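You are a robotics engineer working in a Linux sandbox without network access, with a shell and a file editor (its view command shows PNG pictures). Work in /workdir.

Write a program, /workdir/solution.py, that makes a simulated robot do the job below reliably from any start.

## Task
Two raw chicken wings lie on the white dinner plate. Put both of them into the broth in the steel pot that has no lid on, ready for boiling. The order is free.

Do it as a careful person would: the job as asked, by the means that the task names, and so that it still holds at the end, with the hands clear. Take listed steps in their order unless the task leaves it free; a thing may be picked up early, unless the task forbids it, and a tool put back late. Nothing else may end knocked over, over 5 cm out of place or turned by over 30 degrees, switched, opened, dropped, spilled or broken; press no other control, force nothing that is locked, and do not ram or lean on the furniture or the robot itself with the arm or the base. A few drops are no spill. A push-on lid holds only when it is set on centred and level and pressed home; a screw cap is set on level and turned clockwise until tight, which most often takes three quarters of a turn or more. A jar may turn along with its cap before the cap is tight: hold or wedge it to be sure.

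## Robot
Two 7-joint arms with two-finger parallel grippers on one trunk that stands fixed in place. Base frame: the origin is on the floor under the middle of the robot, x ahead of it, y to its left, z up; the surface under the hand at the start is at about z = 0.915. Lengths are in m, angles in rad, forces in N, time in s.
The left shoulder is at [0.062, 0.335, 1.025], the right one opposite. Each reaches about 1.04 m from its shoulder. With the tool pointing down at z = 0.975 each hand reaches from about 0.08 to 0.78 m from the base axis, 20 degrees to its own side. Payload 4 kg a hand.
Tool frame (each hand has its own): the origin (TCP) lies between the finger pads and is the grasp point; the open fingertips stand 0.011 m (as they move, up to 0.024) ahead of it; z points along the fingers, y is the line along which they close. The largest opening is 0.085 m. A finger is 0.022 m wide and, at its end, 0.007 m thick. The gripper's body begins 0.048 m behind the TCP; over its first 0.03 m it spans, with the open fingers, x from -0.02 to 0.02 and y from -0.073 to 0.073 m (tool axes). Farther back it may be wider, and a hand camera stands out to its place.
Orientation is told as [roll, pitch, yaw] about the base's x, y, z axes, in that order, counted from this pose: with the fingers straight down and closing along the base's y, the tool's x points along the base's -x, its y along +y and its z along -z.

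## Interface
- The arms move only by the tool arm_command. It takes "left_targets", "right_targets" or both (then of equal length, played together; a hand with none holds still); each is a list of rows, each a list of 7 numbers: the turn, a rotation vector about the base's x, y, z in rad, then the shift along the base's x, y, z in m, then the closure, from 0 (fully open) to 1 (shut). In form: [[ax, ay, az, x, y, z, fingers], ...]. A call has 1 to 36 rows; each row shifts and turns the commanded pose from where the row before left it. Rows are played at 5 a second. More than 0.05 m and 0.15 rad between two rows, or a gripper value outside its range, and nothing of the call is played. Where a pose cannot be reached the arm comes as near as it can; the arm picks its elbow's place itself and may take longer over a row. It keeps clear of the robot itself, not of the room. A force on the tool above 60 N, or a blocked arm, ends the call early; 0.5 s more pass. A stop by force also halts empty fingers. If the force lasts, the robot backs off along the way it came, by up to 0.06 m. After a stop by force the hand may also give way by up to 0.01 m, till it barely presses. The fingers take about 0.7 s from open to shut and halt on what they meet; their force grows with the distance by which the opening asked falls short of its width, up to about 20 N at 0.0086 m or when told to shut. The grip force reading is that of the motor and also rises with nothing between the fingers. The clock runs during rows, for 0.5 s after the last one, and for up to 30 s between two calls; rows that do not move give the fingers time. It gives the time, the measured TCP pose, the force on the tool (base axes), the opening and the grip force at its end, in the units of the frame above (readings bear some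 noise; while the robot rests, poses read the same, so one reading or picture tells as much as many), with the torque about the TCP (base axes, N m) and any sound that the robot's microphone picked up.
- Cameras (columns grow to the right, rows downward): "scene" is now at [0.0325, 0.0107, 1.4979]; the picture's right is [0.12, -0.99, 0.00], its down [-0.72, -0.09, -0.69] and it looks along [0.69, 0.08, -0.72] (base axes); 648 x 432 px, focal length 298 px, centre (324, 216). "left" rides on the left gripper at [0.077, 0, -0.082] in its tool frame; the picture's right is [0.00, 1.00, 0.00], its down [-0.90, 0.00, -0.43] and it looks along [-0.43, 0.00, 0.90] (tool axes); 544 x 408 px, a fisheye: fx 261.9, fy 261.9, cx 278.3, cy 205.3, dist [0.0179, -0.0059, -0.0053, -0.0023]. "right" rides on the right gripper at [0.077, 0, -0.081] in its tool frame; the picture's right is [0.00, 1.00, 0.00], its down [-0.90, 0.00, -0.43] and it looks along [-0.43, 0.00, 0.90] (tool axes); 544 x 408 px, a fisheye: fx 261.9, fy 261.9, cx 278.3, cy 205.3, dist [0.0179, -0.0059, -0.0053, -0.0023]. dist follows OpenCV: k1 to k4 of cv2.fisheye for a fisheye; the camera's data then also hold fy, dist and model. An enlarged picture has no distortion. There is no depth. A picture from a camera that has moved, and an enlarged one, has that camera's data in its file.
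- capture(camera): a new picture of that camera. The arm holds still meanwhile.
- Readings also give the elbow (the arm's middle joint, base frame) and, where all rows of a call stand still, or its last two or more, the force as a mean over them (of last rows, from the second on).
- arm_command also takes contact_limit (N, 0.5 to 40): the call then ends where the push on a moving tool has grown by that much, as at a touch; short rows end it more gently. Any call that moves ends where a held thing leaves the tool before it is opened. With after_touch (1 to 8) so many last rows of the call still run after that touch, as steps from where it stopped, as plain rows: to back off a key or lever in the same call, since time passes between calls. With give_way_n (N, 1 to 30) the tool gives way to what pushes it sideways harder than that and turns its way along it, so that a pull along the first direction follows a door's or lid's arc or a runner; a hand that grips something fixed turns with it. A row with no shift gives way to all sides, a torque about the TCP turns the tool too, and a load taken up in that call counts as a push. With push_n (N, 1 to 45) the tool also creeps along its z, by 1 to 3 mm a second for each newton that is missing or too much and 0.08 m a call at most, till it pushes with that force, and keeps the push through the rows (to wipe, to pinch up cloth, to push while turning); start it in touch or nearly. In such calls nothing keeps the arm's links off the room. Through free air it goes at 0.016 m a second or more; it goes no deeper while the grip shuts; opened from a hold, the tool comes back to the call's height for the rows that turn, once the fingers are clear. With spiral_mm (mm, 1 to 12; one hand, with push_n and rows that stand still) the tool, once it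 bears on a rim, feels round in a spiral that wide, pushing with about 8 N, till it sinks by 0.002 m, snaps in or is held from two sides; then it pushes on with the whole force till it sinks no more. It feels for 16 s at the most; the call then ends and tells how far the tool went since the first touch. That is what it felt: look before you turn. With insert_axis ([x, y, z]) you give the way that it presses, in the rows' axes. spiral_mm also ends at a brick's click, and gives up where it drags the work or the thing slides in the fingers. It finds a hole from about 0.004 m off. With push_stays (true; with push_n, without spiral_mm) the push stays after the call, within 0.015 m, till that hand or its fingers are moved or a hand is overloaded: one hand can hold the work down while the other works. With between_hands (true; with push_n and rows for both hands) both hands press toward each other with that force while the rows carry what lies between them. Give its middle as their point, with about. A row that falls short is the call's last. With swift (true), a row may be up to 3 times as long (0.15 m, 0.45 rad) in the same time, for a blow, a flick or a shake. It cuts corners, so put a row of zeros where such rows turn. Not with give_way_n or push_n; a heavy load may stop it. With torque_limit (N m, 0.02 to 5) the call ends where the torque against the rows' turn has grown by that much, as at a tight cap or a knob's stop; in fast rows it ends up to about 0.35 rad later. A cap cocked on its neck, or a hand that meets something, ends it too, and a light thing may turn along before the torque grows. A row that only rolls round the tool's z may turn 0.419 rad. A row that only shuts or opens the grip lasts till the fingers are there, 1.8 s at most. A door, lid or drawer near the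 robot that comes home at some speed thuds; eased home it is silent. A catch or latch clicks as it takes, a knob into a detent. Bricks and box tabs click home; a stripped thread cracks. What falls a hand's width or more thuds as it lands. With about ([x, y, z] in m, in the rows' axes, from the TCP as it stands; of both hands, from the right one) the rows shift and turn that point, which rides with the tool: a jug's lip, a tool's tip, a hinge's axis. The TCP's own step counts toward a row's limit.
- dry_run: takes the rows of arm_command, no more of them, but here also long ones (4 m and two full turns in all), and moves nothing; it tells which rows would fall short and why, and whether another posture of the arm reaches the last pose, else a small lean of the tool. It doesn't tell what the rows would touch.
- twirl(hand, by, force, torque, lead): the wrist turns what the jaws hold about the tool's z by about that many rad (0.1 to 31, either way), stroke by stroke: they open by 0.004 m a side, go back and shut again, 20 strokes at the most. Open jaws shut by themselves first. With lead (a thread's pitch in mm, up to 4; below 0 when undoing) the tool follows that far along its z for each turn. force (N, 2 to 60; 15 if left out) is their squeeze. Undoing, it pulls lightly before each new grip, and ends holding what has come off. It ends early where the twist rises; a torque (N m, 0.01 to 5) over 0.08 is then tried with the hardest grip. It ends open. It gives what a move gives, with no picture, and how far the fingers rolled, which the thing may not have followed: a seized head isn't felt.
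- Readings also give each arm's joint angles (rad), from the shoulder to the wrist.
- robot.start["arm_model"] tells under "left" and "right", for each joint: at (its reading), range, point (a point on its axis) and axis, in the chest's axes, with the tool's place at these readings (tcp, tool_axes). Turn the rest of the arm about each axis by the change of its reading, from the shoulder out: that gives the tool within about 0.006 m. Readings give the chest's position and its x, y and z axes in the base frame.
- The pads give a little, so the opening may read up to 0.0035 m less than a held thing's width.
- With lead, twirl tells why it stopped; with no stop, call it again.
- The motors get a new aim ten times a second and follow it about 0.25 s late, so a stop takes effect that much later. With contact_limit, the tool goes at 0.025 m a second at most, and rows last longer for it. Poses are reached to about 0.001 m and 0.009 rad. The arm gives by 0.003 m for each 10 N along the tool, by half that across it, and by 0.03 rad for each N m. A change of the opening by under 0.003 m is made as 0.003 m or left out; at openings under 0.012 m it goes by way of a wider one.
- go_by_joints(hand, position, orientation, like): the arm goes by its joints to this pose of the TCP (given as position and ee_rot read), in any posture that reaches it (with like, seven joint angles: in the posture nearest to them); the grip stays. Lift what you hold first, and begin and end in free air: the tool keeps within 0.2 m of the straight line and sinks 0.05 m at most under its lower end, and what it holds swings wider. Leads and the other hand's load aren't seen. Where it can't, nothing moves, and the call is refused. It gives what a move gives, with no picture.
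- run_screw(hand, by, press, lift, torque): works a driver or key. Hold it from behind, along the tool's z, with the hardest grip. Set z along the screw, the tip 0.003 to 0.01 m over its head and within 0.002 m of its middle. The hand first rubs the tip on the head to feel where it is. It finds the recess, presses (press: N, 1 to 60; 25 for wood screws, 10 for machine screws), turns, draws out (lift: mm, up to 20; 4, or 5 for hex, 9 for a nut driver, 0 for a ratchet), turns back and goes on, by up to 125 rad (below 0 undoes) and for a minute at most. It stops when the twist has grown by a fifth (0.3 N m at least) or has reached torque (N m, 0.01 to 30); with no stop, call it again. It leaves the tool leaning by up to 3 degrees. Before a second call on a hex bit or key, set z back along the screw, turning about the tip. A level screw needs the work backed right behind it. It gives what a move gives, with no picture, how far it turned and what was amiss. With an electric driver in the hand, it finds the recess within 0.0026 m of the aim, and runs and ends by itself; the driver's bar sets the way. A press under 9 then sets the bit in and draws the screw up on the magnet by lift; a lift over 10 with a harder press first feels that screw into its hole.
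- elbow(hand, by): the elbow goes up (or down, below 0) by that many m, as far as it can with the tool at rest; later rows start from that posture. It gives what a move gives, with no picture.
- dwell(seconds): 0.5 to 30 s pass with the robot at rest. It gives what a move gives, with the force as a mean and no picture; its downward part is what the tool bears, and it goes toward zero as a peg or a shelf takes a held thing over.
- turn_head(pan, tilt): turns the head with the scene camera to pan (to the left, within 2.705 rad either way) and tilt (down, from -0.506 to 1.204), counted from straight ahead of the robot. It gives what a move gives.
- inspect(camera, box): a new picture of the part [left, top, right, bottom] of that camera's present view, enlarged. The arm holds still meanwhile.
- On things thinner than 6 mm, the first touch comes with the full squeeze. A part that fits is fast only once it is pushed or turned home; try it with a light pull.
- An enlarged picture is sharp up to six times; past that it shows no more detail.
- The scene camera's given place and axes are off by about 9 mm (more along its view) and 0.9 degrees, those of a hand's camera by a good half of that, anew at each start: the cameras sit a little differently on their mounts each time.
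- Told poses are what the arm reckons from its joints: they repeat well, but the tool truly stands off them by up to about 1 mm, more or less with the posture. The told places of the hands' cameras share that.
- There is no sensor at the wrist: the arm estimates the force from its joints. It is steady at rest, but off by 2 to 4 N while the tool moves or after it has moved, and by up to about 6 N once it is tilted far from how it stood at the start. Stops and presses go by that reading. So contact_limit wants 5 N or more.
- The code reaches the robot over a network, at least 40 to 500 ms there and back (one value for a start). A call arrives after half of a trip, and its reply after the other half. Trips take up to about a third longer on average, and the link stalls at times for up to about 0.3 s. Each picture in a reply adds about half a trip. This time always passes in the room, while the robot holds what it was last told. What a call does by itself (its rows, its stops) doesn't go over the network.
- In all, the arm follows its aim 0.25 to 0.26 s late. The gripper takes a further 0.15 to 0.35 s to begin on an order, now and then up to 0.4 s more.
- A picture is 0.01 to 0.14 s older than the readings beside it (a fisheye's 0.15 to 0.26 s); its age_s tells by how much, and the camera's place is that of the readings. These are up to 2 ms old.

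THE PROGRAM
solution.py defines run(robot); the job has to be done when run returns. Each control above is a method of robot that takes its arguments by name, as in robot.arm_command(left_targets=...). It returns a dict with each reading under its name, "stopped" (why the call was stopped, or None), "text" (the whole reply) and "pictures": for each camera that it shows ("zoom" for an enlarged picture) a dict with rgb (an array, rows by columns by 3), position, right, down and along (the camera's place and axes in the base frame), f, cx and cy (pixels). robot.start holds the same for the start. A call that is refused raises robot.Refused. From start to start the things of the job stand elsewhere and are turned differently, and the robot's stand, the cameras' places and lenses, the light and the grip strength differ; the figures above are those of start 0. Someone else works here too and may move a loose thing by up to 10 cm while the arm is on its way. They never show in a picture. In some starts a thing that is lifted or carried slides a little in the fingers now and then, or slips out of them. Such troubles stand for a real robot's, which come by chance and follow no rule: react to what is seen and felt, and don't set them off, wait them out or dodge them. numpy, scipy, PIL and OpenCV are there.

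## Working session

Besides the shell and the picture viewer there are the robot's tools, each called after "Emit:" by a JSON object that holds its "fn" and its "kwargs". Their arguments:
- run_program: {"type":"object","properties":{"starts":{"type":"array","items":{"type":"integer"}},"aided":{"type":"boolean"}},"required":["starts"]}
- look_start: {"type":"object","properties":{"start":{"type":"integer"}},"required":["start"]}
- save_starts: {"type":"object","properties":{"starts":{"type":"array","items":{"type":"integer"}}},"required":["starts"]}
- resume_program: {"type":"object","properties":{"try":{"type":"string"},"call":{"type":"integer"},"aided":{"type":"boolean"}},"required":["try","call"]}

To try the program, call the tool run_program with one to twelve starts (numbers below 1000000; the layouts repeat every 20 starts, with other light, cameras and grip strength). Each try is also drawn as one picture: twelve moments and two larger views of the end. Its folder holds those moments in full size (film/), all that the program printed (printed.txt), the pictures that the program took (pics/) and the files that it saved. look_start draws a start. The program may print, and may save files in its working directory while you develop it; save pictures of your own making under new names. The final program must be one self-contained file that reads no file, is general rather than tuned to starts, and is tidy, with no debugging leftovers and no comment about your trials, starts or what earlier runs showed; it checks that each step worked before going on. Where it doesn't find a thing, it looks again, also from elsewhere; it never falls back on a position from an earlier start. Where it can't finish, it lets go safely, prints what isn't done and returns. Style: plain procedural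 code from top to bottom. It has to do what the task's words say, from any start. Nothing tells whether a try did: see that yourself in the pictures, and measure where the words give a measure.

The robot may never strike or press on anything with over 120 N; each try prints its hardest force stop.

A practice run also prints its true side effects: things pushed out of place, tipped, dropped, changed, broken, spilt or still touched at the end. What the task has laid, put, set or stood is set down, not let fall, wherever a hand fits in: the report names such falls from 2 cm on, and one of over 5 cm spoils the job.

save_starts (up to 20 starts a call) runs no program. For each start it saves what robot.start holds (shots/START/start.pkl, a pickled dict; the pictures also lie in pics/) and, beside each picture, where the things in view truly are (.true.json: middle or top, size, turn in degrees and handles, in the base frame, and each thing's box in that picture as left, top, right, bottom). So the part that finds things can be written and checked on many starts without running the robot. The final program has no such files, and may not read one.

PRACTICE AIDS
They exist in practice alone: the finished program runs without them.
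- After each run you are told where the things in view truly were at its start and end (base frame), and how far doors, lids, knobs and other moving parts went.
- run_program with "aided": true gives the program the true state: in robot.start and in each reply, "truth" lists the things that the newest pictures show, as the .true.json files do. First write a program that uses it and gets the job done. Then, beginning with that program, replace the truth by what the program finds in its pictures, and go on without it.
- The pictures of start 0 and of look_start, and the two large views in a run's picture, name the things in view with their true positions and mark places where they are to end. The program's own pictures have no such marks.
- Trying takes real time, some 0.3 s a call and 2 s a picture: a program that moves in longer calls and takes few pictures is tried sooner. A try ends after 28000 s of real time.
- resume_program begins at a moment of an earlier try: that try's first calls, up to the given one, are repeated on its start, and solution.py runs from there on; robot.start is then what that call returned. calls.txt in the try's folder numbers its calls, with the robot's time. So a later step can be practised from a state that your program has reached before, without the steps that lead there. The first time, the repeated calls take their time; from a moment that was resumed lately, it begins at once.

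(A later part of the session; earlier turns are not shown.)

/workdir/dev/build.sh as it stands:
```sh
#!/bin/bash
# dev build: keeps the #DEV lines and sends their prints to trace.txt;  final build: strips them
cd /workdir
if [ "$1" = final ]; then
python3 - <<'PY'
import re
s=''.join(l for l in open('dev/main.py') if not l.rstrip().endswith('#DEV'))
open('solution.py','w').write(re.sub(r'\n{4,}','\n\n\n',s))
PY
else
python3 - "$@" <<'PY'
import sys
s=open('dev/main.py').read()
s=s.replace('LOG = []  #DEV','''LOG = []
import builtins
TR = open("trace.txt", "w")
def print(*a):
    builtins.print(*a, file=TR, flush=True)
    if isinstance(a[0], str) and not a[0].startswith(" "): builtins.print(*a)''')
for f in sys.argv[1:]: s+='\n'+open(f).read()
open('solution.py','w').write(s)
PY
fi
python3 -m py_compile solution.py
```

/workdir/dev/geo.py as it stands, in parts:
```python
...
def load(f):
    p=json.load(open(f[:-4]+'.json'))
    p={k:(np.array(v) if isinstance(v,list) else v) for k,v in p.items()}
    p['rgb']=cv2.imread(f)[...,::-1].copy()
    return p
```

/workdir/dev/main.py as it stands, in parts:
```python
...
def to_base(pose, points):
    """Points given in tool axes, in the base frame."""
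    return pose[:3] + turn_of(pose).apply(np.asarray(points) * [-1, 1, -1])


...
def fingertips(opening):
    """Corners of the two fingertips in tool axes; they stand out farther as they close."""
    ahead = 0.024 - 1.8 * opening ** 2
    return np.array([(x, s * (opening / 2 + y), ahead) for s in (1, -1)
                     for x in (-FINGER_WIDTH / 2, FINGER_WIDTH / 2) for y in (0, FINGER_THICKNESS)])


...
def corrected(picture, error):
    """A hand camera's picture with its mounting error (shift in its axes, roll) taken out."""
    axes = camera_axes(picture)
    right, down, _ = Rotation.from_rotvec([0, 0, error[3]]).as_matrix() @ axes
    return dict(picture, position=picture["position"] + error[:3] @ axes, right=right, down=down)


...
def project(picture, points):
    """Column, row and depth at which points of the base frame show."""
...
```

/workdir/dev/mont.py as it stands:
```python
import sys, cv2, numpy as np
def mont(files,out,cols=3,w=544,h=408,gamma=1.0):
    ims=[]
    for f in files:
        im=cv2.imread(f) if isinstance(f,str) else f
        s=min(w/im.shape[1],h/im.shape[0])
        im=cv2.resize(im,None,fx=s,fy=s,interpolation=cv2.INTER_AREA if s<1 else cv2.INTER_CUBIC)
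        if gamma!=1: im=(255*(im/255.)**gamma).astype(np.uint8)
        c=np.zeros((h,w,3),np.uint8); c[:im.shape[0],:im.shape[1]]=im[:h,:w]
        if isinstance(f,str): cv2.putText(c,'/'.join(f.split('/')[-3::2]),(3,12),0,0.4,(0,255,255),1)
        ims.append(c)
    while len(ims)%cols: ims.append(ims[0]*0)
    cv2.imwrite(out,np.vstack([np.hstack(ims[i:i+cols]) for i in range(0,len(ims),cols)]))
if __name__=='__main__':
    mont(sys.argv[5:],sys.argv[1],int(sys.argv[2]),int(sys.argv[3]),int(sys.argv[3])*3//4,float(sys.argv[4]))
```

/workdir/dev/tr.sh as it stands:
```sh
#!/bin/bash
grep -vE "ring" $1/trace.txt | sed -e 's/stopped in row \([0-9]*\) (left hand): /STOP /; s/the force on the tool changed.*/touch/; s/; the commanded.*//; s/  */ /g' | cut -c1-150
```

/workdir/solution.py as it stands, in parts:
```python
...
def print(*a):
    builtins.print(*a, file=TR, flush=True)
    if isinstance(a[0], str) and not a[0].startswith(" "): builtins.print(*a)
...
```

View /workdir/runs/009_start25/film.png

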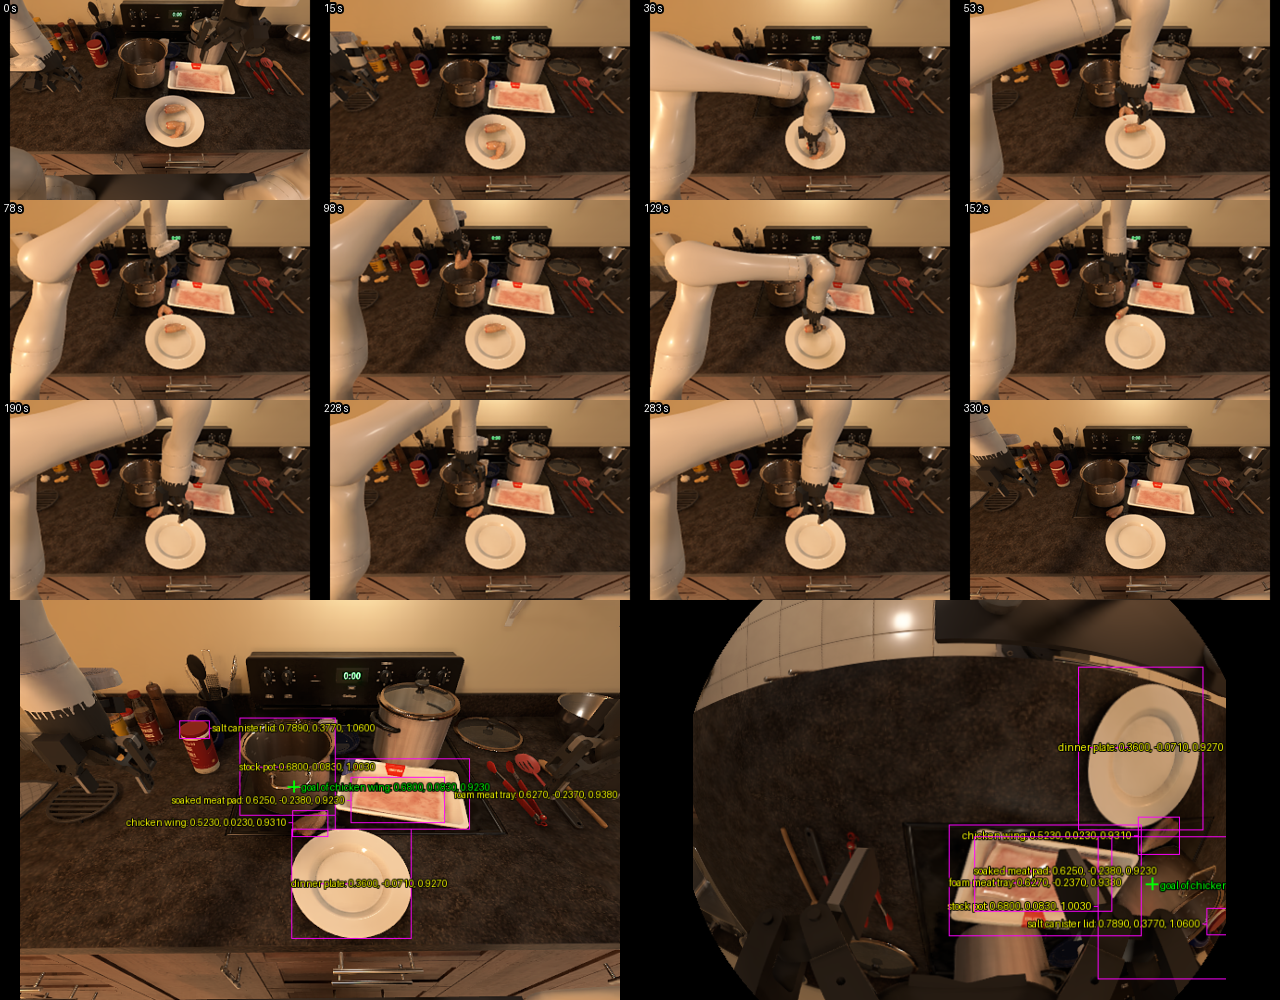

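```bash
cd /workdir && dev/build.sh && cat > dev/summ.py <<'E'
import sys,re,glob
for d in sorted(glob.glob(f'runs/{sys.argv[1]}_start*'),key=lambda d:int(d.split('start')[1])):
    T=open(d+'/trace.txt').read().splitlines()
    ev=[];prev=None
    for l in T:
        m=re.match(r'([\d.]+) (move|fingers) \[(.*?)\] \[(.*?)\] ([\d.]+) ([\d.]+) ([-\d.]+)(.*)',l)
        if m:
            t,k,p,f,ask,o,g,rest=m.groups(); p=[float(v) for v in p.split()]; o=float(o); g=float(g)
            if 'left the tool' in rest: ev.append(f'SLIP t{t} {p[:3]}')
            elif k=='move' and prev and prev[1]>5 and (abs(prev[0]-o)>0.001 or prev[1]-g>2.6): ev.append(f'slide t{t} z{p[2]} {prev}->{o,g}')
            if 'heard' in rest: ev.append('heard'+rest.split('heard')[1][:20])
            if 'changed by' in rest: ev.append(f'touch{p[2]}')
            elif 'stopped' in rest and 'left the' not in rest: ev.append(rest[:60])
            prev=(o,g)
        elif l.startswith('   grasp'):
            g=re.findall(r'[-\d.]+',l); e=f'g({g[1]},{g[2]})'
            if not(ev and ev[-1].startswith('g(')): ev.append(e)
            else: ev[-1]+=f'>({g[1]},{g[2]})'
        elif l.startswith('   in pot'): ev.append('pot'+str(re.findall(r'\), (\d+)\)',l)).replace("'",''))
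        elif l.startswith('TEST'): ev.append(l)
    print(d[5:],T[-2].split()[0],' '.join(ev),T[-1][:8])
E
python3 dev/summ.py 008 | grep -v start24
```

```text
008_start21 128.4 pot[] g(0.323,-0.103)>(0.324,-0.101) touch0.949 pot[44] g(0.411,-0.119)>(0.412,-0.118) touch0.95 pot[32, 40] Both win
008_start22 117.1 pot[] g(0.327,-0.052)>(0.326,-0.052) touch0.949 pot[41] g(0.417,-0.07)>(0.413,-0.068) touch0.95 pot[39, 40] Both win
008_start23 118.5 pot[] g(0.325,0.002)>(0.323,-0.) touch0.95 pot[39] g(0.416,-0.015)>(0.415,-0.015) touch0.95 pot[31, 42] Both win
008_start25 109.6 pot[] g(0.327,-0.054)>(0.326,-0.054) touch0.95 pot[42] g(0.416,-0.065)>(0.416,-0.066) touch0.95 pot[31, 39] Both win
008_start26 130.5 pot[] g(0.327,-0.)>(0.324,-0.005) touch0.95 pot[42] g(0.416,-0.022)>(0.414,-0.026) touch0.951 pot[31, 41] Both win
```

Emit:
{"fn": "run_program", "kwargs": {"starts": [27,28,29,30,31,32,33,34,35,36,37,38]}}

```text
start 27: the program ran to its end; ended at 127 s after 62 calls; force stops 0; side effects: none; picture: runs/010_start27/film.png
truly, at the start (base frame, m): chicken wing middle [0.414, -0.12, 0.938]; stock pot middle [0.68, 0.033, 1.003], turned -90.0 degrees; chicken wing middle [0.317, -0.122, 0.936]; dinner plate middle [0.36, -0.12, 0.927], turned -90.0 degrees; salt canister lid middle [0.789, 0.327, 1.06], turned -28.0 degrees; trivet middle [0.62, 0.64, 0.924], turned -90.0 degrees; red salt canister middle [0.789, 0.327, 0.989], turned -28.0 degrees
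truly, at the end (base frame, m): stock pot middle [0.68, 0.033, 1.003], turned -90.0 degrees; dinner plate middle [0.36, -0.12, 0.927], turned -90.0 degrees; foam meat tray middle [0.623, -0.281, 0.938], turned -97.0 degrees; soaked meat pad middle [0.622, -0.283, 0.922], its own corners [[0.566, -0.141, 0.921], [0.529, -0.397, 0.921], [0.669, -0.42, 0.928], [0.708, -0.168, 0.925]], 100% lying open; salt canister lid middle [0.789, 0.327, 1.06], turned -28.0 degrees
truly, parts that move: top pantry drawers pan drawer slides from 0 (shut) to 475 (open) mm: 0 at the start, 0 to 0 on the way, 0 at the end; left rear knob turns from 180 (shut) to 0 (open) degrees: 180 at the start, 180 to 180 on the way, 180 at the end; left front knob turns from 180 (shut) to 0 (open) degrees: 180 at the start, 180 to 180 on the way, 180 at the end; timer start button slides from 0 (shut) to 4 (open) mm: -0 at the start, -0 to -0 on the way, -0 at the end; middle pantry drawers pan drawer slides from 0 (shut) to 475 (open) mm: 0 at the start, 0 to 0 on the way, 0 at the end
Both wings lie in the broth.

start 28: the program ran to its end; ended at 178 s after 86 calls; force stops 0; side effects: none; picture: runs/010_start28/film.png
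truly, at the start (base frame, m): chicken wing middle [0.414, -0.07, 0.938]; stock pot middle [0.68, 0.083, 1.003], turned -90.0 degrees; chicken wing middle [0.317, -0.072, 0.936]; dinner plate middle [0.36, -0.07, 0.927], turned -90.0 degrees; salt canister lid middle [0.789, 0.377, 1.06], turned -28.0 degrees; red salt canister middle [0.789, 0.377, 0.989], turned -28.0 degrees
truly, at the end (base frame, m): stock pot middle [0.682, 0.086, 1.003], turned -90.0 degrees; dinner plate middle [0.365, -0.071, 0.927], turned -90.0 degrees; foam meat tray middle [0.623, -0.231, 0.938], turned -97.0 degrees; soaked meat pad middle [0.622, -0.233, 0.922], its own corners [[0.566, -0.091, 0.921], [0.529, -0.347, 0.921], [0.669, -0.37, 0.928], [0.708, -0.118, 0.925]], 100% lying open; salt canister lid middle [0.789, 0.377, 1.06], turned -28.0 degrees
truly, parts that move: top pantry drawers pan drawer slides from 0 (shut) to 475 (open) mm: 0 at the start, 0 to 0 on the way, 0 at the end; left rear knob turns from 180 (shut) to 0 (open) degrees: 180 at the start, 180 to 180 on the way, 180 at the end; left front knob turns from 180 (shut) to 0 (open) degrees: 180 at the start, 180 to 180 on the way, 180 at the end; timer start button slides from 0 (shut) to 4 (open) mm: -0 at the start, -0 to -0 on the way, -0 at the end; middle pantry drawers pan drawer slides from 0 (shut) to 475 (open) mm: 0 at the start, 0 to 0 on the way, 0 at the end
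Both wings lie in the broth.

start 29: the program ran to its end; ended at 123 s after 62 calls; force stops 0; side effects: none; picture: runs/010_start29/film.png
truly, at the start (base frame, m): chicken wing middle [0.414, -0.02, 0.938]; stock pot middle [0.68, 0.133, 1.003], turned -90.0 degrees; chicken wing middle [0.317, -0.022, 0.936]; foam meat tray middle [0.623, -0.181, 0.938], turned -97.0 degrees; soaked meat pad middle [0.622, -0.183, 0.922], its own corners [[0.566, -0.041, 0.921], [0.529, -0.297, 0.921], [0.669, -0.32, 0.928], [0.708, -0.068, 0.925]], 100% lying open; dinner plate middle [0.36, -0.02, 0.927], turned -90.0 degrees; tongs middle [0.656, -0.545, 0.93], turned 0.0 degrees; salt canister lid middle [0.789, 0.427, 1.06], turned -28.0 degrees; top pantry drawers pan drawer middle [0.447, -0.08, 0.782], slid to 0.0 (shut 0.0, open 0.475)
truly, at the end (base frame, m): stock pot middle [0.68, 0.133, 1.003], turned -90.0 degrees; salt canister lid middle [0.789, 0.427, 1.06], turned -28.0 degrees; dinner plate middle [0.36, -0.02, 0.927], turned -90.0 degrees; tongs middle [0.656, -0.545, 0.93], turned 0.0 degrees
truly, parts that move: top pantry drawers pan drawer slides from 0 (shut) to 475 (open) mm: 0 at the start, 0 to 0 on the way, 0 at the end; left rear knob turns from 180 (shut) to 0 (open) degrees: 180 at the start, 180 to 180 on the way, 180 at the end; left front knob turns from 180 (shut) to 0 (open) degrees: 180 at the start, 180 to 180 on the way, 180 at the end; middle pantry drawers pan drawer slides from 0 (shut) to 475 (open) mm: 0 at the start, 0 to 0 on the way, 0 at the end; timer start button slides from 0 (shut) to 4 (open) mm: -0 at the start, -0 to -0 on the way, -0 at the end
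Both wings lie in the broth.

start 30: the program ran to its end; ended at 112 s after 64 calls; force stops 0; side effects: none; picture: runs/010_start30/film.png
truly, at the start (base frame, m): chicken wing middle [0.414, -0.12, 0.938]; stock pot middle [0.68, 0.033, 1.003], turned -90.0 degrees; chicken wing middle [0.317, -0.122, 0.936]; dinner plate middle [0.36, -0.12, 0.927], turned -90.0 degrees; salt canister lid middle [0.789, 0.327, 1.06], turned -28.0 degrees; trivet middle [0.62, 0.64, 0.924], turned -90.0 degrees; red salt canister middle [0.789, 0.327, 0.989], turned -28.0 degrees
truly, at the end (base frame, m): stock pot middle [0.68, 0.033, 1.003], turned -90.0 degrees; dinner plate middle [0.36, -0.12, 0.927], turned -90.0 degrees; foam meat tray middle [0.623, -0.281, 0.938], turned -97.0 degrees; soaked meat pad middle [0.622, -0.283, 0.922], its own corners [[0.566, -0.141, 0.921], [0.529, -0.397, 0.921], [0.669, -0.42, 0.928], [0.708, -0.168, 0.925]], 100% lying open; salt canister lid middle [0.789, 0.327, 1.06], turned -28.0 degrees
truly, parts that move: top pantry drawers pan drawer slides from 0 (shut) to 475 (open) mm: 0 at the start, 0 to 0 on the way, 0 at the end; left rear knob turns from 180 (shut) to 0 (open) degrees: 180 at the start, 180 to 180 on the way, 180 at the end; left front knob turns from 180 (shut) to 0 (open) degrees: 180 at the start, 180 to 180 on the way, 180 at the end; middle pantry drawers pan drawer slides from 0 (shut) to 475 (open) mm: 0 at the start, 0 to 0 on the way, 0 at the end; timer start button slides from 0 (shut) to 4 (open) mm: -0 at the start, -0 to -0 on the way, -0 at the end
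Both wings lie in the broth.

start 31: the program ran to its end; ended at 119 s after 64 calls; force stops 0; side effects: none; picture: runs/010_start31/film.png
truly, at the start (base frame, m): chicken wing middle [0.414, -0.07, 0.938]; stock pot middle [0.68, 0.083, 1.003], turned -90.0 degrees; chicken wing middle [0.317, -0.072, 0.936]; dinner plate middle [0.36, -0.07, 0.927], turned -90.0 degrees; salt canister lid middle [0.789, 0.377, 1.06], turned -28.0 degrees; red salt canister middle [0.789, 0.377, 0.989], turned -28.0 degrees
truly, at the end (base frame, m): stock pot middle [0.68, 0.083, 1.003], turned -90.0 degrees; salt canister lid middle [0.789, 0.377, 1.06], turned -28.0 degrees; foam meat tray middle [0.623, -0.231, 0.938], turned -97.0 degrees; soaked meat pad middle [0.622, -0.233, 0.922], its own corners [[0.566, -0.091, 0.921], [0.529, -0.347, 0.921], [0.669, -0.37, 0.928], [0.708, -0.118, 0.925]], 100% lying open; dinner plate middle [0.36, -0.07, 0.927], turned -90.0 degrees
truly, parts that move: top pantry drawers pan drawer slides from 0 (shut) to 475 (open) mm: 0 at the start, 0 to 0 on the way, 0 at the end; left rear knob turns from 180 (shut) to 0 (open) degrees: 180 at the start, 180 to 180 on the way, 180 at the end; left front knob turns from 180 (shut) to 0 (open) degrees: 180 at the start, 180 to 180 on the way, 180 at the end; middle pantry drawers pan drawer slides from 0 (shut) to 475 (open) mm: 0 at the start, 0 to 0 on the way, 0 at the end; timer start button slides from 0 (shut) to 4 (open) mm: -0 at the start, -0 to -0 on the way, -0 at the end
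Both wings lie in the broth.

start 32: the program ran to its end; ended at 120 s after 63 calls; force stops 0; side effects: none; picture: runs/010_start32/film.png
truly, at the start (base frame, m): chicken wing middle [0.414, -0.02, 0.938]; stock pot middle [0.68, 0.133, 1.003], turned -90.0 degrees; chicken wing middle [0.317, -0.022, 0.936]; foam meat tray middle [0.623, -0.181, 0.938], turned -97.0 degrees; soaked meat pad middle [0.622, -0.183, 0.922], its own corners [[0.566, -0.041, 0.921], [0.529, -0.297, 0.921], [0.669, -0.32, 0.928], [0.708, -0.068, 0.925]], 100% lying open; dinner plate middle [0.36, -0.02, 0.927], turned -90.0 degrees; tongs middle [0.656, -0.545, 0.93], turned 0.0 degrees; top pantry drawers pan drawer middle [0.447, -0.08, 0.782], slid to 0.0 (shut 0.0, open 0.475)
truly, at the end (base frame, m): stock pot middle [0.68, 0.133, 1.003], turned -90.0 degrees; salt canister lid middle [0.789, 0.427, 1.06], turned -28.0 degrees; dinner plate middle [0.36, -0.02, 0.927], turned -90.0 degrees; tongs middle [0.656, -0.545, 0.93], turned 0.0 degrees
truly, parts that move: top pantry drawers pan drawer slides from 0 (shut) to 475 (open) mm: 0 at the start, 0 to 0 on the way, 0 at the end; left rear knob turns from 180 (shut) to 0 (open) degrees: 180 at the start, 180 to 180 on the way, 180 at the end; left front knob turns from 180 (shut) to 0 (open) degrees: 180 at the start, 180 to 180 on the way, 180 at the end; middle pantry drawers pan drawer slides from 0 (shut) to 475 (open) mm: 0 at the start, 0 to 0 on the way, 0 at the end; timer start button slides from 0 (shut) to 4 (open) mm: -0 at the start, -0 to -0 on the way, -0 at the end
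Both wings lie in the broth.

start 33: the program ran to its end; ended at 119 s after 64 calls; force stops 0; side effects: none; picture: runs/010_start33/film.png
truly, at the start (base frame, m): chicken wing middle [0.414, -0.12, 0.938]; stock pot middle [0.68, 0.033, 1.003], turned -90.0 degrees; chicken wing middle [0.317, -0.122, 0.936]; dinner plate middle [0.36, -0.12, 0.927], turned -90.0 degrees; salt canister lid middle [0.789, 0.327, 1.06], turned -28.0 degrees; trivet middle [0.62, 0.64, 0.924], turned -90.0 degrees; red salt canister middle [0.789, 0.327, 0.989], turned -28.0 degrees
truly, at the end (base frame, m): stock pot middle [0.68, 0.033, 1.003], turned -90.0 degrees; dinner plate middle [0.36, -0.12, 0.927], turned -90.0 degrees; foam meat tray middle [0.623, -0.281, 0.938], turned -97.0 degrees; soaked meat pad middle [0.622, -0.283, 0.922], its own corners [[0.566, -0.141, 0.921], [0.529, -0.397, 0.921], [0.669, -0.42, 0.928], [0.708, -0.168, 0.925]], 100% lying open; salt canister lid middle [0.789, 0.327, 1.06], turned -28.0 degrees
truly, parts that move: top pantry drawers pan drawer slides from 0 (shut) to 475 (open) mm: 0 at the start, 0 to 0 on the way, 0 at the end; left rear knob turns from 180 (shut) to 0 (open) degrees: 180 at the start, 180 to 180 on the way, 180 at the end; left front knob turns from 180 (shut) to 0 (open) degrees: 180 at the start, 180 to 180 on the way, 180 at the end; timer start button slides from 0 (shut) to 4 (open) mm: -0 at the start, -0 to -0 on the way, -0 at the end; middle pantry drawers pan drawer slides from 0 (shut) to 475 (open) mm: 0 at the start, 0 to 0 on the way, 0 at the end
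Both wings lie in the broth.

start 34: the program ran to its end; ended at 114 s after 65 calls; force stops 0; side effects: none; picture: runs/010_start34/film.png
truly, at the start (base frame, m): chicken wing middle [0.414, -0.07, 0.938]; stock pot middle [0.68, 0.083, 1.003], turned -90.0 degrees; chicken wing middle [0.317, -0.072, 0.936]; dinner plate middle [0.36, -0.07, 0.927], turned -90.0 degrees; foam meat tray middle [0.623, -0.231, 0.938], turned -97.0 degrees; soaked meat pad middle [0.622, -0.233, 0.922], its own corners [[0.566, -0.091, 0.921], [0.529, -0.347, 0.921], [0.669, -0.37, 0.928], [0.708, -0.118, 0.925]], 100% lying open; top pantry drawers pan drawer middle [0.447, -0.13, 0.782], slid to 0.0 (shut 0.0, open 0.475); salt canister lid middle [0.789, 0.377, 1.06], turned -28.0 degrees; tongs middle [0.656, -0.595, 0.93], turned 0.0 degrees; red salt canister middle [0.789, 0.377, 0.989], turned -28.0 degrees
truly, at the end (base frame, m): stock pot middle [0.68, 0.083, 1.003], turned -90.0 degrees; salt canister lid middle [0.789, 0.377, 1.06], turned -28.0 degrees; foam meat tray middle [0.623, -0.231, 0.938], turned -97.0 degrees; soaked meat pad middle [0.622, -0.233, 0.922], its own corners [[0.566, -0.091, 0.921], [0.529, -0.347, 0.921], [0.669, -0.37, 0.928], [0.708, -0.118, 0.925]], 100% lying open; dinner plate middle [0.36, -0.07, 0.927], turned -90.0 degrees
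truly, parts that move: top pantry drawers pan drawer slides from 0 (shut) to 475 (open) mm: 0 at the start, 0 to 0 on the way, 0 at the end; left rear knob turns from 180 (shut) to 0 (open) degrees: 180 at the start, 180 to 180 on the way, 180 at the end; left front knob turns from 180 (shut) to 0 (open) degrees: 180 at the start, 180 to 180 on the way, 180 at the end; middle pantry drawers pan drawer slides from 0 (shut) to 475 (open) mm: 0 at the start, 0 to 0 on the way, 0 at the end; timer start button slides from 0 (shut) to 4 (open) mm: -0 at the start, -0 to -0 on the way, -0 at the end
Both wings lie in the broth.

start 35: the program ran to its end; ended at 126 s after 63 calls; force stops 0; side effects: none; picture: runs/010_start35/film.png
truly, at the start (base frame, m): chicken wing middle [0.414, -0.12, 0.938]; stock pot middle [0.68, 0.033, 1.003], turned -90.0 degrees; chicken wing middle [0.317, -0.122, 0.936]; salt canister lid middle [0.789, 0.327, 1.06], turned -28.0 degrees; red salt canister middle [0.789, 0.327, 0.989], turned -28.0 degrees; dinner plate middle [0.36, -0.12, 0.927], turned -90.0 degrees; trivet middle [0.62, 0.64, 0.924], turned -90.0 degrees; blue ceramic salt pig middle [0.895, 0.341, 0.996], turned -90.0 degrees
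truly, at the end (base frame, m): stock pot middle [0.68, 0.033, 1.003], turned -90.0 degrees; dinner plate middle [0.36, -0.12, 0.927], turned -90.0 degrees; foam meat tray middle [0.623, -0.281, 0.938], turned -97.0 degrees; soaked meat pad middle [0.622, -0.283, 0.922], its own corners [[0.566, -0.141, 0.921], [0.529, -0.397, 0.921], [0.669, -0.42, 0.928], [0.708, -0.168, 0.925]], 100% lying open; salt canister lid middle [0.789, 0.327, 1.06], turned -28.0 degrees
truly, parts that move: top pantry drawers pan drawer slides from 0 (shut) to 475 (open) mm: 0 at the start, 0 to 0 on the way, 0 at the end; left rear knob turns from 180 (shut) to 0 (open) degrees: 180 at the start, 180 to 180 on the way, 180 at the end; left front knob turns from 180 (shut) to 0 (open) degrees: 180 at the start, 180 to 180 on the way, 180 at the end; middle pantry drawers pan drawer slides from 0 (shut) to 475 (open) mm: 0 at the start, 0 to 0 on the way, 0 at the end; timer start button slides from 0 (shut) to 4 (open) mm: -0 at the start, -0 to -0 on the way, -0 at the end
Both wings lie in the broth.

start 36: the program ran to its end; ended at 127 s after 62 calls; force stops 0; side effects: none; picture: runs/010_start36/film.png
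truly, at the start (base frame, m): chicken wing middle [0.414, -0.07, 0.938]; stock pot middle [0.68, 0.083, 1.003], turned -90.0 degrees; chicken wing middle [0.317, -0.072, 0.936]; dinner plate middle [0.36, -0.07, 0.927], turned -90.0 degrees; foam meat tray middle [0.623, -0.231, 0.938], turned -97.0 degrees; soaked meat pad middle [0.622, -0.233, 0.922], its own corners [[0.566, -0.091, 0.921], [0.529, -0.347, 0.921], [0.669, -0.37, 0.928], [0.708, -0.118, 0.925]], 100% lying open; top pantry drawers pan drawer middle [0.447, -0.13, 0.782], slid to 0.0 (shut 0.0, open 0.475); salt canister lid middle [0.789, 0.377, 1.06], turned -28.0 degrees; tongs middle [0.656, -0.595, 0.93], turned 0.0 degrees; red salt canister middle [0.789, 0.377, 0.989], turned -28.0 degrees
truly, at the end (base frame, m): stock pot middle [0.68, 0.083, 1.003], turned -90.0 degrees; salt canister lid middle [0.789, 0.377, 1.06], turned -28.0 degrees; foam meat tray middle [0.623, -0.231, 0.938], turned -97.0 degrees; soaked meat pad middle [0.622, -0.233, 0.922], its own corners [[0.566, -0.091, 0.921], [0.529, -0.347, 0.921], [0.669, -0.37, 0.928], [0.708, -0.118, 0.925]], 100% lying open; dinner plate middle [0.36, -0.07, 0.927], turned -90.0 degrees
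truly, parts that move: top pantry drawers pan drawer slides from 0 (shut) to 475 (open) mm: 0 at the start, 0 to 0 on the way, 0 at the end; left rear knob turns from 180 (shut) to 0 (open) degrees: 180 at the start, 180 to 180 on the way, 180 at the end; left front knob turns from 180 (shut) to 0 (open) degrees: 180 at the start, 180 to 180 on the way, 180 at the end; middle pantry drawers pan drawer slides from 0 (shut) to 475 (open) mm: 0 at the start, 0 to 0 on the way, 0 at the end; timer start button slides from 0 (shut) to 4 (open) mm: -0 at the start, -0 to -0 on the way, -0 at the end
Both wings lie in the broth.

start 37: the program ran to its end; ended at 117 s after 65 calls; force stops 0; side effects: none; picture: runs/010_start37/film.png
truly, at the start (base frame, m): chicken wing middle [0.414, -0.07, 0.938]; stock pot middle [0.68, 0.083, 1.003], turned -90.0 degrees; chicken wing middle [0.317, -0.072, 0.936]; dinner plate middle [0.36, -0.07, 0.927], turned -90.0 degrees; foam meat tray middle [0.623, -0.231, 0.938], turned -97.0 degrees; soaked meat pad middle [0.622, -0.233, 0.922], its own corners [[0.566, -0.091, 0.921], [0.529, -0.347, 0.921], [0.669, -0.37, 0.928], [0.708, -0.118, 0.925]], 100% lying open; top pantry drawers pan drawer middle [0.447, -0.13, 0.782], slid to 0.0 (shut 0.0, open 0.475); salt canister lid middle [0.789, 0.377, 1.06], turned -28.0 degrees; tongs middle [0.656, -0.595, 0.93], turned 0.0 degrees; red salt canister middle [0.789, 0.377, 0.989], turned -28.0 degrees
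truly, at the end (base frame, m): stock pot middle [0.68, 0.083, 1.003], turned -90.0 degrees; salt canister lid middle [0.789, 0.377, 1.06], turned -28.0 degrees; foam meat tray middle [0.623, -0.231, 0.938], turned -97.0 degrees; soaked meat pad middle [0.622, -0.233, 0.922], its own corners [[0.566, -0.091, 0.921], [0.529, -0.347, 0.921], [0.669, -0.37, 0.928], [0.708, -0.118, 0.925]], 100% lying open; dinner plate middle [0.36, -0.07, 0.927], turned -90.0 degrees
truly, parts that move: top pantry drawers pan drawer slides from 0 (shut) to 475 (open) mm: 0 at the start, 0 to 0 on the way, 0 at the end; left rear knob turns from 180 (shut) to 0 (open) degrees: 180 at the start, 180 to 180 on the way, 180 at the end; left front knob turns from 180 (shut) to 0 (open) degrees: 180 at the start, 180 to 180 on the way, 180 at the end; middle pantry drawers pan drawer slides from 0 (shut) to 475 (open) mm: 0 at the start, 0 to 0 on the way, 0 at the end; timer start button slides from 0 (shut) to 4 (open) mm: -0 at the start, -0 to -0 on the way, -0 at the end
Both wings lie in the broth.

start 38: the program ran to its end; ended at 128 s after 63 calls; force stops 0; side effects: none; picture: runs/010_start38/film.png
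truly, at the start (base frame, m): chicken wing middle [0.414, -0.07, 0.938]; stock pot middle [0.68, 0.083, 1.003], turned -90.0 degrees; chicken wing middle [0.317, -0.072, 0.936]; dinner plate middle [0.36, -0.07, 0.927], turned -90.0 degrees; foam meat tray middle [0.623, -0.231, 0.938], turned -97.0 degrees; soaked meat pad middle [0.622, -0.233, 0.922], its own corners [[0.566, -0.091, 0.921], [0.529, -0.347, 0.921], [0.669, -0.37, 0.928], [0.708, -0.118, 0.925]], 100% lying open; top pantry drawers pan drawer middle [0.447, -0.13, 0.782], slid to 0.0 (shut 0.0, open 0.475); salt canister lid middle [0.789, 0.377, 1.06], turned -28.0 degrees; tongs middle [0.656, -0.595, 0.93], turned 0.0 degrees; red salt canister middle [0.789, 0.377, 0.989], turned -28.0 degrees
truly, at the end (base frame, m): stock pot middle [0.68, 0.083, 1.003], turned -90.0 degrees; salt canister lid middle [0.789, 0.377, 1.06], turned -28.0 degrees; foam meat tray middle [0.623, -0.231, 0.938], turned -97.0 degrees; soaked meat pad middle [0.622, -0.233, 0.922], its own corners [[0.566, -0.091, 0.921], [0.529, -0.347, 0.921], [0.669, -0.37, 0.928], [0.708, -0.118, 0.925]], 100% lying open; dinner plate middle [0.36, -0.07, 0.927], turned -90.0 degrees
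truly, parts that move: top pantry drawers pan drawer slides from 0 (shut) to 475 (open) mm: 0 at the start, 0 to 0 on the way, 0 at the end; left rear knob turns from 180 (shut) to 0 (open) degrees: 180 at the start, 180 to 180 on the way, 180 at the end; left front knob turns from 180 (shut) to 0 (open) degrees: 180 at the start, 180 to 180 on the way, 180 at the end; timer start button slides from 0 (shut) to 4 (open) mm: -0 at the start, -0 to -0 on the way, -0 at the end; middle pantry drawers pan drawer slides from 0 (shut) to 475 (open) mm: 0 at the start, 0 to 0 on the way, 0 at the end
Both wings lie in the broth.
```

```bash
cd /workdir && python3 dev/summ.py 010; dev/tr.sh runs/010_start28 | grep -v blob | tail -62
```

```text
010_start27 127.3 pot[] g(0.329,-0.102)>(0.326,-0.103) touch0.948 pot[38] g(0.415,-0.118)>(0.416,-0.116) touch0.949 pot[28, 39] Both win
010_start28 178.0 pot[] g(0.335,-0.074)>(0.33,-0.08) touch0.945 SLIP t58.2 [0.356, -0.08, 0.974] g(0.367,-0.063)>(0.368,-0.066) slide t99.7 z1.0 (0.0431, 11.3)->(0.0429, 8.3) touch0.957 pot[42] g(0.449,-0.075)>(0.445,-0.082) touch0.949 pot[75] Both win
010_start29 122.4 pot[] g(0.327,-0.003)>(0.326,-0.002) touch0.949 pot[43] g(0.416,-0.019)>(0.417,-0.017) touch0.95 pot[39, 42] Both win
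010_start30 111.4 pot[] g(0.326,-0.103)>(0.324,-0.101) touch0.95 pot[39] g(0.414,-0.117)>(0.414,-0.113) touch0.95 pot[28, 39] Both win
010_start31 118.7 pot[] g(0.326,-0.054)>(0.325,-0.053) touch0.948 pot[41] g(0.416,-0.067)>(0.412,-0.07) touch0.949 pot[30, 39] Both win
010_start32 120.3 pot[] g(0.326,-0.005)>(0.324,-0.004) touch0.951 pot[41] g(0.415,-0.02)>(0.414,-0.021) touch0.951 pot[39, 41] Both win
010_start33 119.1 pot[] g(0.329,-0.101)>(0.325,-0.105) touch0.95 pot[38] g(0.415,-0.12)>(0.415,-0.116) touch0.95 pot[27, 38] Both win
010_start34 114.4 pot[] g(0.326,-0.052)>(0.325,-0.056) touch0.95 pot[46] g(0.413,-0.07)>(0.415,-0.07) touch0.95 pot[41, 41] Both win
010_start35 126.0 pot[] g(0.327,-0.103)>(0.324,-0.102) touch0.95 pot[27] g(0.418,-0.12)>(0.416,-0.117) touch0.95 pot[27, 40] Both win
010_start36 127.2 pot[] g(0.327,-0.051)>(0.326,-0.055) touch0.95 pot[41] g(0.414,-0.064)>(0.416,-0.068) touch0.95 pot[37, 39] Both win
010_start37 117.2 pot[] g(0.328,-0.055)>(0.326,-0.058) touch0.95 pot[32] g(0.416,-0.07)>(0.414,-0.071) touch0.95 pot[41, 32] Both win
010_start38 127.8 pot[] g(0.325,-0.052)>(0.325,-0.051) touch0.95 pot[38] g(0.417,-0.068)>(0.414,-0.068) touch0.95 pot[42, 28] Both win
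42.8 move [ 0.33 -0.08 0.956 1.917 0.005 0.004] [1.0, -0.1, 0.7] 0.084 0.0851 0.2 
44.3 fingers [ 0.33 -0.08 0.958 1.925 0.004 -0.001] [0.5, 0.2, 2.7] 0.0612 0.0616 0.7 
46.4 move [ 0.354 -0.08 0.956 1.916 -0.001 -0.003] [-1.5, -0.2, 3.9] 0.0612 0.0616 0.2 
48.7 fingers [ 0.354 -0.08 0.957 1.916 -0.003 -0.001] [1.4, -1.3, 0.7] 0.078 0.0783 0.1 
50.6 move [ 0.355 -0.081 0.945 1.915 0.011 0.006] [0.4, 0.1, 3.7] 0.078 0.0783 0.6 STOP touch
51.7 move [ 0.356 -0.08 0.948 1.916 0.012 0.007] [1.6, 1.1, 0.4] 0.078 0.0783 0.1 
53.5 fingers [ 0.356 -0.081 0.95 1.916 0.011 0.004] [0.4, 0.8, 3.2] 0.0576 0.0581 2.1 
55.0 fingers [ 0.356 -0.081 0.951 1.916 0.01 -0.001] [0.8, 1.0, 3.9] 0.0478 0.0495 7.9 
56.3 fingers [ 0.356 -0.082 0.952 1.916 0.008 0.005] [0.9, -0.4, 5.2] 0.0432 0.0449 10.5 
58.2 move [ 0.356 -0.08 0.974 1.916 0.01 0.008] [1.6, -0.9, -1.0] 0.0432 0.0425 0.1 STOP the held thing left the tool
60.0 fingers [ 0.356 -0.08 0.974 1.916 0.01 0.009] [1.7, -0.5, -1.1] 0.084 0.0847 0.0 
61.9 move [ 0.331 -0.079 1.056 1.916 0.005 -0.004] [0.4, 1.8, 0.8] 0.084 0.0847 0.0 
63.4 move [ 0.36 -0.05 1.15 2.243 -0.003 -0.005] [-0.1, -0.4, -2.5] 0.085 0.0847 0.1 
 grasp 9.13 [ 0.367 -0.063 0.943 2.269 0. 0. ] 0.075 0.084
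65.7 move [ 0.341 -0.033 1.07 2.269 -0.002 0.002] [3.3, -0.4, 0.0] 0.085 0.0847 0.0 
 grasp 9.42 [ 0.368 -0.066 0.943 2.269 0. 0. ] 0.072 0.084
67.8 move [ 0.368 -0.066 1.044 2.267 -0.004 0.005] [-0.2, 0.3, 0.3] 0.084 0.0847 0.1 
69.1 move [ 0.368 -0.066 1.009 2.267 0.007 0.002] [0.8, 1.1, 0.8] 0.084 0.0847 0.1 
73.6 move [ 0.369 -0.066 0.943 2.274 -0.002 -0.001] [1.0, 0.0, 2.3] 0.084 0.0847 0.4 
75.3 fingers [ 0.368 -0.066 0.944 2.272 -0. -0.003] [1.3, -0.5, 3.5] 0.0576 0.0583 4.0 
77.4 fingers [ 0.368 -0.066 0.944 2.272 -0.002 -0.001] [1.4, -0.5, 3.9] 0.0495 0.0513 7.2 
79.4 fingers [ 0.368 -0.066 0.944 2.272 -0.003 -0.003] [1.3, -0.4, 4.1] 0.0443 0.0469 10.2 
80.8 fingers [ 0.368 -0.067 0.944 2.273 -0.004 -0. ] [1.3, -0.7, 4.5] 0.0413 0.0436 12.9 
82.7 move [ 0.367 -0.066 0.968 2.273 -0.002 -0.002] [0.8, 1.0, -2.4] 0.0413 0.0436 12.3 
84.4 move [ 0.368 -0.066 1.043 2.273 -0.002 -0.002] [2.4, 0.1, -3.1] 0.0413 0.0436 12.0 
88.7 move [ 0.671 0.105 1.201 2.793 0.384 -0.143] [1.8, 0.1, -2.0] 0.0413 0.0431 11.3 
 set down [0.008 0.04 ] -0.7 0.28 gap 0.01 hand 0.018 wall 0.028
92.5 move [0.71 0.135 1.14 2.084 0.446 0.132] [0.6, -1.6, -0.9] 0.0413 0.0431 11.3 
99.7 move [0.71 0.134 1. 2.093 0.239 0.213] [-0.8, 0.1, -0.1] 0.0413 0.0429 8.3 
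103.1 move [0.709 0.133 0.957 2.092 0.231 0.213] [0.4, -2.1, -0.3] 0.0413 0.0431 10.3 STOP touch
104.8 fingers [0.708 0.133 0.954 2.09 0.231 0.214] [-1.4, -3.0, -1.3] 0.08 0.0796 0.0 
109.5 move [0.71 0.136 1.181 2.094 0.507 0.116] [-0.1, -0.9, 0.5] 0.08 0.0801 0.1 
111.8 move [ 0.669 0.107 1.2 2.792 0.379 -0.144] [0.3, 1.4, -0.9] 0.085 0.0851 0.0 
 in pot [(array([0.714, 0.154]), 42)]
115.5 move [ 0.361 -0.049 1.15 2.239 0.004 -0. ] [3.6, 0.8, 0.3] 0.085 0.0851 0.0 
 grasp 10.33 [ 0.449 -0.075 0.959 1.134 0. 0. ] 0.051 0.067
119.2 move [ 0.468 -0.04 1.071 1.134 -0.002 0.005] [1.3, 0.0, 1.2] 0.085 0.0851 0.1 
 grasp 10.31 [ 0.445 -0.082 0.955 1.484 0. 0. ] 0.051 0.067
121.6 move [ 0.444 -0.082 1.055 1.483 0.004 0.002] [1.4, 0.0, -0.7] 0.067 0.0671 0.0 
123.0 move [ 0.446 -0.082 1.021 1.489 -0.005 -0.007] [1.1, 1.0, 0.1] 0.067 0.0671 0.1 
127.3 move [ 0.444 -0.083 0.955 1.487 0.005 0.005] [0.7, 1.1, 3.2] 0.067 0.0671 0.4 
128.9 fingers [ 0.445 -0.083 0.958 1.485 0.01 0.001] [0.8, 0.0, 3.3] 0.0433 0.0436 1.3 
130.9 move [ 0.425 -0.081 0.954 1.484 0.003 0.005] [2.0, -0.9, 4.7] 0.0433 0.0431 0.0 
132.6 fingers [ 0.424 -0.082 0.952 1.484 -0.005 0.003] [0.2, 0.5, 2.9] 0.057 0.0576 0.1 
133.9 move [ 0.426 -0.082 0.948 1.485 0.015 0.006] [0.8, 0.7, 3.6] 0.057 0.0581 0.6 
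135.5 fingers [ 0.424 -0.082 0.946 1.486 0.01 0.006] [0.0, 1.1, 0.7] 0.0408 0.0411 0.1 
137.0 fingers [ 0.424 -0.082 0.948 1.485 0.009 0.004] [0.7, 1.2, 2.1] 0.0292 0.0308 7.0 
138.5 fingers [ 0.424 -0.083 0.948 1.487 0.011 0.004] [1.3, 0.7, 2.4] 0.0238 0.0268 16.3 
140.4 move [ 0.425 -0.082 0.971 1.485 0.009 0.004] [1.1, -0.4, -2.3] 0.0238 0.0264 14.3 
142.3 move [ 0.424 -0.082 1.046 1.487 0.009 0.004] [1.3, 1.1, -2.2] 0.0238 0.0264 14.5 
146.9 move [ 0.68 0.107 1.201 2.792 0.401 -0.144] [0.4, -0.4, -0.6] 0.0238 0.0264 15.3 
 set down [-0.012 -0.016] 0.0 -0.15 gap 0.01 hand 0.02 wall 0.046
149.6 move [ 0.691 0.081 1.14 2.79 0.297 -0.27 ] [1.6, 0.0, 1.1] 0.0238 0.0264 14.5 
156.8 move [ 0.691 0.081 0.999 2.801 0.089 -0.194] [2.6, 0.5, 0.1] 0.0238 0.0264 14.5 
160.4 move [ 0.692 0.082 0.949 2.796 0.096 -0.193] [0.9, 1.0, 2.2] 0.0238 0.0264 15.2 STOP touch
162.2 fingers [ 0.69 0.079 0.947 2.793 0.093 -0.196] [0.2, -1.7, 0.0] 0.059 0.0592 0.1 
166.7 move [ 0.692 0.084 1.18 2.795 0.368 -0.291] [1.4, 0.6, -2.4] 0.059 0.0592 0.0 
168.8 move [ 0.67 0.109 1.199 2.794 0.39 -0.139] [1.4, -0.5, 0.7] 0.085 0.0851 0.1 
 in pot [(array([0.712, 0.131]), 75)]
173.4 move [ 0.362 -0.051 1.15 2.248 -0.003 0.004] [0.5, 0.5, -0.1] 0.085 0.0851 0.1 
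178.0 move [0.381 0.33 1.2 3.136 0.002 0.002] [0.5, 1.0, -0.4] 0.085 0.0851 0.0 
Both wings lie in the broth.
```

```bash
cd /workdir && head -32 runs/010_start28/trace.txt | cut -c1-140; grep -h camera runs/010*/trace.txt runs/009*/trace.txt; cat > dev/cal.py <<'E'
import pickle,sys,numpy as np,cv2
sys.path.insert(0,'dev')
from mont import mont
exec(open('dev/main.py').read())
ims=[]
for d in sys.argv[1:]:
  L=pickle.load(open(f'runs/{d}/log.pkl','rb'))
  p,rig,pose=L[1]
  e=L[-1][1]['camera_error']
  im=cv2.resize(p['rgb'][...,::-1],None,fx=2,fy=2,interpolation=cv2.INTER_CUBIC)
  for err,c in((np.zeros(4),(0,0,255)),(e,(0,255,0))):
    col,row,_=project(corrected(p,err),to_base(pose,fingertips(0.085)))
    for u,v in zip(col,row): cv2.circle(im,(int(2*u+.5),int(2*v+.5)),2,c,-1)
  ims.append(im[300:720,150:950])
mont(ims,'dev/o.png',2,800,420)
E
python3 dev/cal.py 010_start28 010_start29 010_start30 008_start24
```

```text
   plate ring 0.87 [ 0.343 -0.069] [150. 117.  94.]
   pot ring 0.65 [0.646 0.084] 0.17
19.1 move [ 0.319 -0.036  1.15   2.189  0.005  0.005] [2.1, 1.6, -0.7] 0.085 0.0851 0.0  
   plate ring 0.48 [ 0.369 -0.065] [182. 140. 105.]
21.9 move [ 0.401 -0.104  1.05   2.233 -0.004 -0.002] [0.9, 1.7, 0.1] 0.085 0.0851 0.1  
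   camera [ -7.5 -17.5  19.5   0. ] 0.23
26.7 move [ 0.614  0.098  1.2    2.744  0.321 -0.137] [1.4, 0.6, 0.0] 0.085 0.0851 0.1  
   pot ring 0.34 [0.698 0.086] 0.14
28.9 move [ 0.665  0.097  1.2    2.78   0.383 -0.142] [0.1, 1.3, -0.7] 0.085 0.0851 0.1  
   pot ring 0.33 [0.704 0.093] 0.13
   in pot []
32.6 move [ 0.344 -0.032  1.15   2.232  0.005 -0.002] [2.3, -0.3, 0.4] 0.085 0.0851 0.0  
   plate ring 0.47 [ 0.385 -0.081] [199. 155. 119.]
   blob [ 0.334 -0.074] 41 0.08 [-0.15, 0.22, 0.17]
   blob [ 0.431 -0.071] 38 0.102 [-0.11, 0.19, 0.14]
   grasp 9.28 [ 0.335 -0.074  0.953  2.094  0.     0.   ] 0.075 0.084
34.9 move [ 0.315 -0.04   1.07   2.098 -0.002 -0.001] [2.8, 1.3, -0.3] 0.085 0.0851 0.1  
   plate ring 0.36 [ 0.385 -0.087] [189. 147. 113.]
   plate ring 0.22 [ 0.131 -0.161] [68. 49. 41.]
   plate ring 0.22 [ 0.121 -0.097] [58. 45. 35.]
   blob [ 0.332 -0.079] 39 0.079 [-0.17, 0.23, 0.18]
   blob [ 0.425 -0.076] 36 0.099 [-0.12, 0.19, 0.15]
   grasp 9.66 [ 0.33  -0.08   0.957  1.92   0.     0.   ] 0.072 0.084
37.2 move [ 0.331 -0.079  1.057  1.917 -0.004  0.001] [-0.2, 0.9, 0.3] 0.084 0.0851 0.0  
38.5 move [ 0.33  -0.08   1.021  1.918 -0.004  0.003] [3.1, 0.5, 1.7] 0.084 0.0851 0.1  
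   blob [ 0.332 -0.088] 38 0.081 [-0.2, 0.23, 0.19]
   blob [ 0.422 -0.084] 35 0.103 [-0.15, 0.19, 0.16]
42.8 move [ 0.33  -0.08   0.956  1.917  0.005  0.004] [1.0, -0.1, 0.7] 0.084 0.0851 0.2  
44.3 fingers [ 0.33  -0.08   0.958  1.925  0.004 -0.001] [0.5, 0.2, 2.7] 0.0612 0.0616 0.7  
46.4 move [ 0.354 -0.08   0.956  1.916 -0.001 -0.003] [-1.5, -0.2, 3.9] 0.0612 0.0616 0.2  
48.7 fingers [ 0.354 -0.08   0.957  1.916 -0.003 -0.001] [1.4, -1.3, 0.7] 0.078 0.0783 0.1  
50.6 move [ 0.355 -0.081  0.945  1.915  0.011  0.006] [0.4, 0.1, 3.7] 0.078 0.0783 0.6 stopped in row 3 (left hand): the force on the tool c
   camera [ 4.  -1.5 -2.  -5. ] 0.28
   camera [ -7.5 -17.5  19.5   0. ] 0.23
   camera [ -4.    2.5  -5.5 -10. ] 0.3
   camera [  1.5  -0.5 -11.5   0. ] 0.26
   camera [ 2.  -7.5 -3.   5. ] 0.32
   camera [ 0.5 -1.   3.5  0. ] 0.3
   camera [ 1.  4. -3. 10.] 0.26
   camera [-5.  -4.  -2.5 10. ] 0.33
   camera [  5.5   1.5  -3.  -10. ] 0.23
   camera [-0.5 -4.  11.   0. ] 0.31
   camera [-1.  -0.5 13.5 10. ] 0.34
   camera [-2.   0.  -7.5  0. ] 0.3
   camera [-3. -3.  5.  5.] 0.33
   camera [ 2. -1.  5.  0.] 0.32
   camera [ 1.  -1.5 -4.   0. ] 0.27
   camera [-2.   1.5 -7.5 -5. ] 0.27
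   camera [ 0.5 -1.5  4.   5. ] 0.31
   camera [-3.  -2.   1.5 -5. ] 0.32
```

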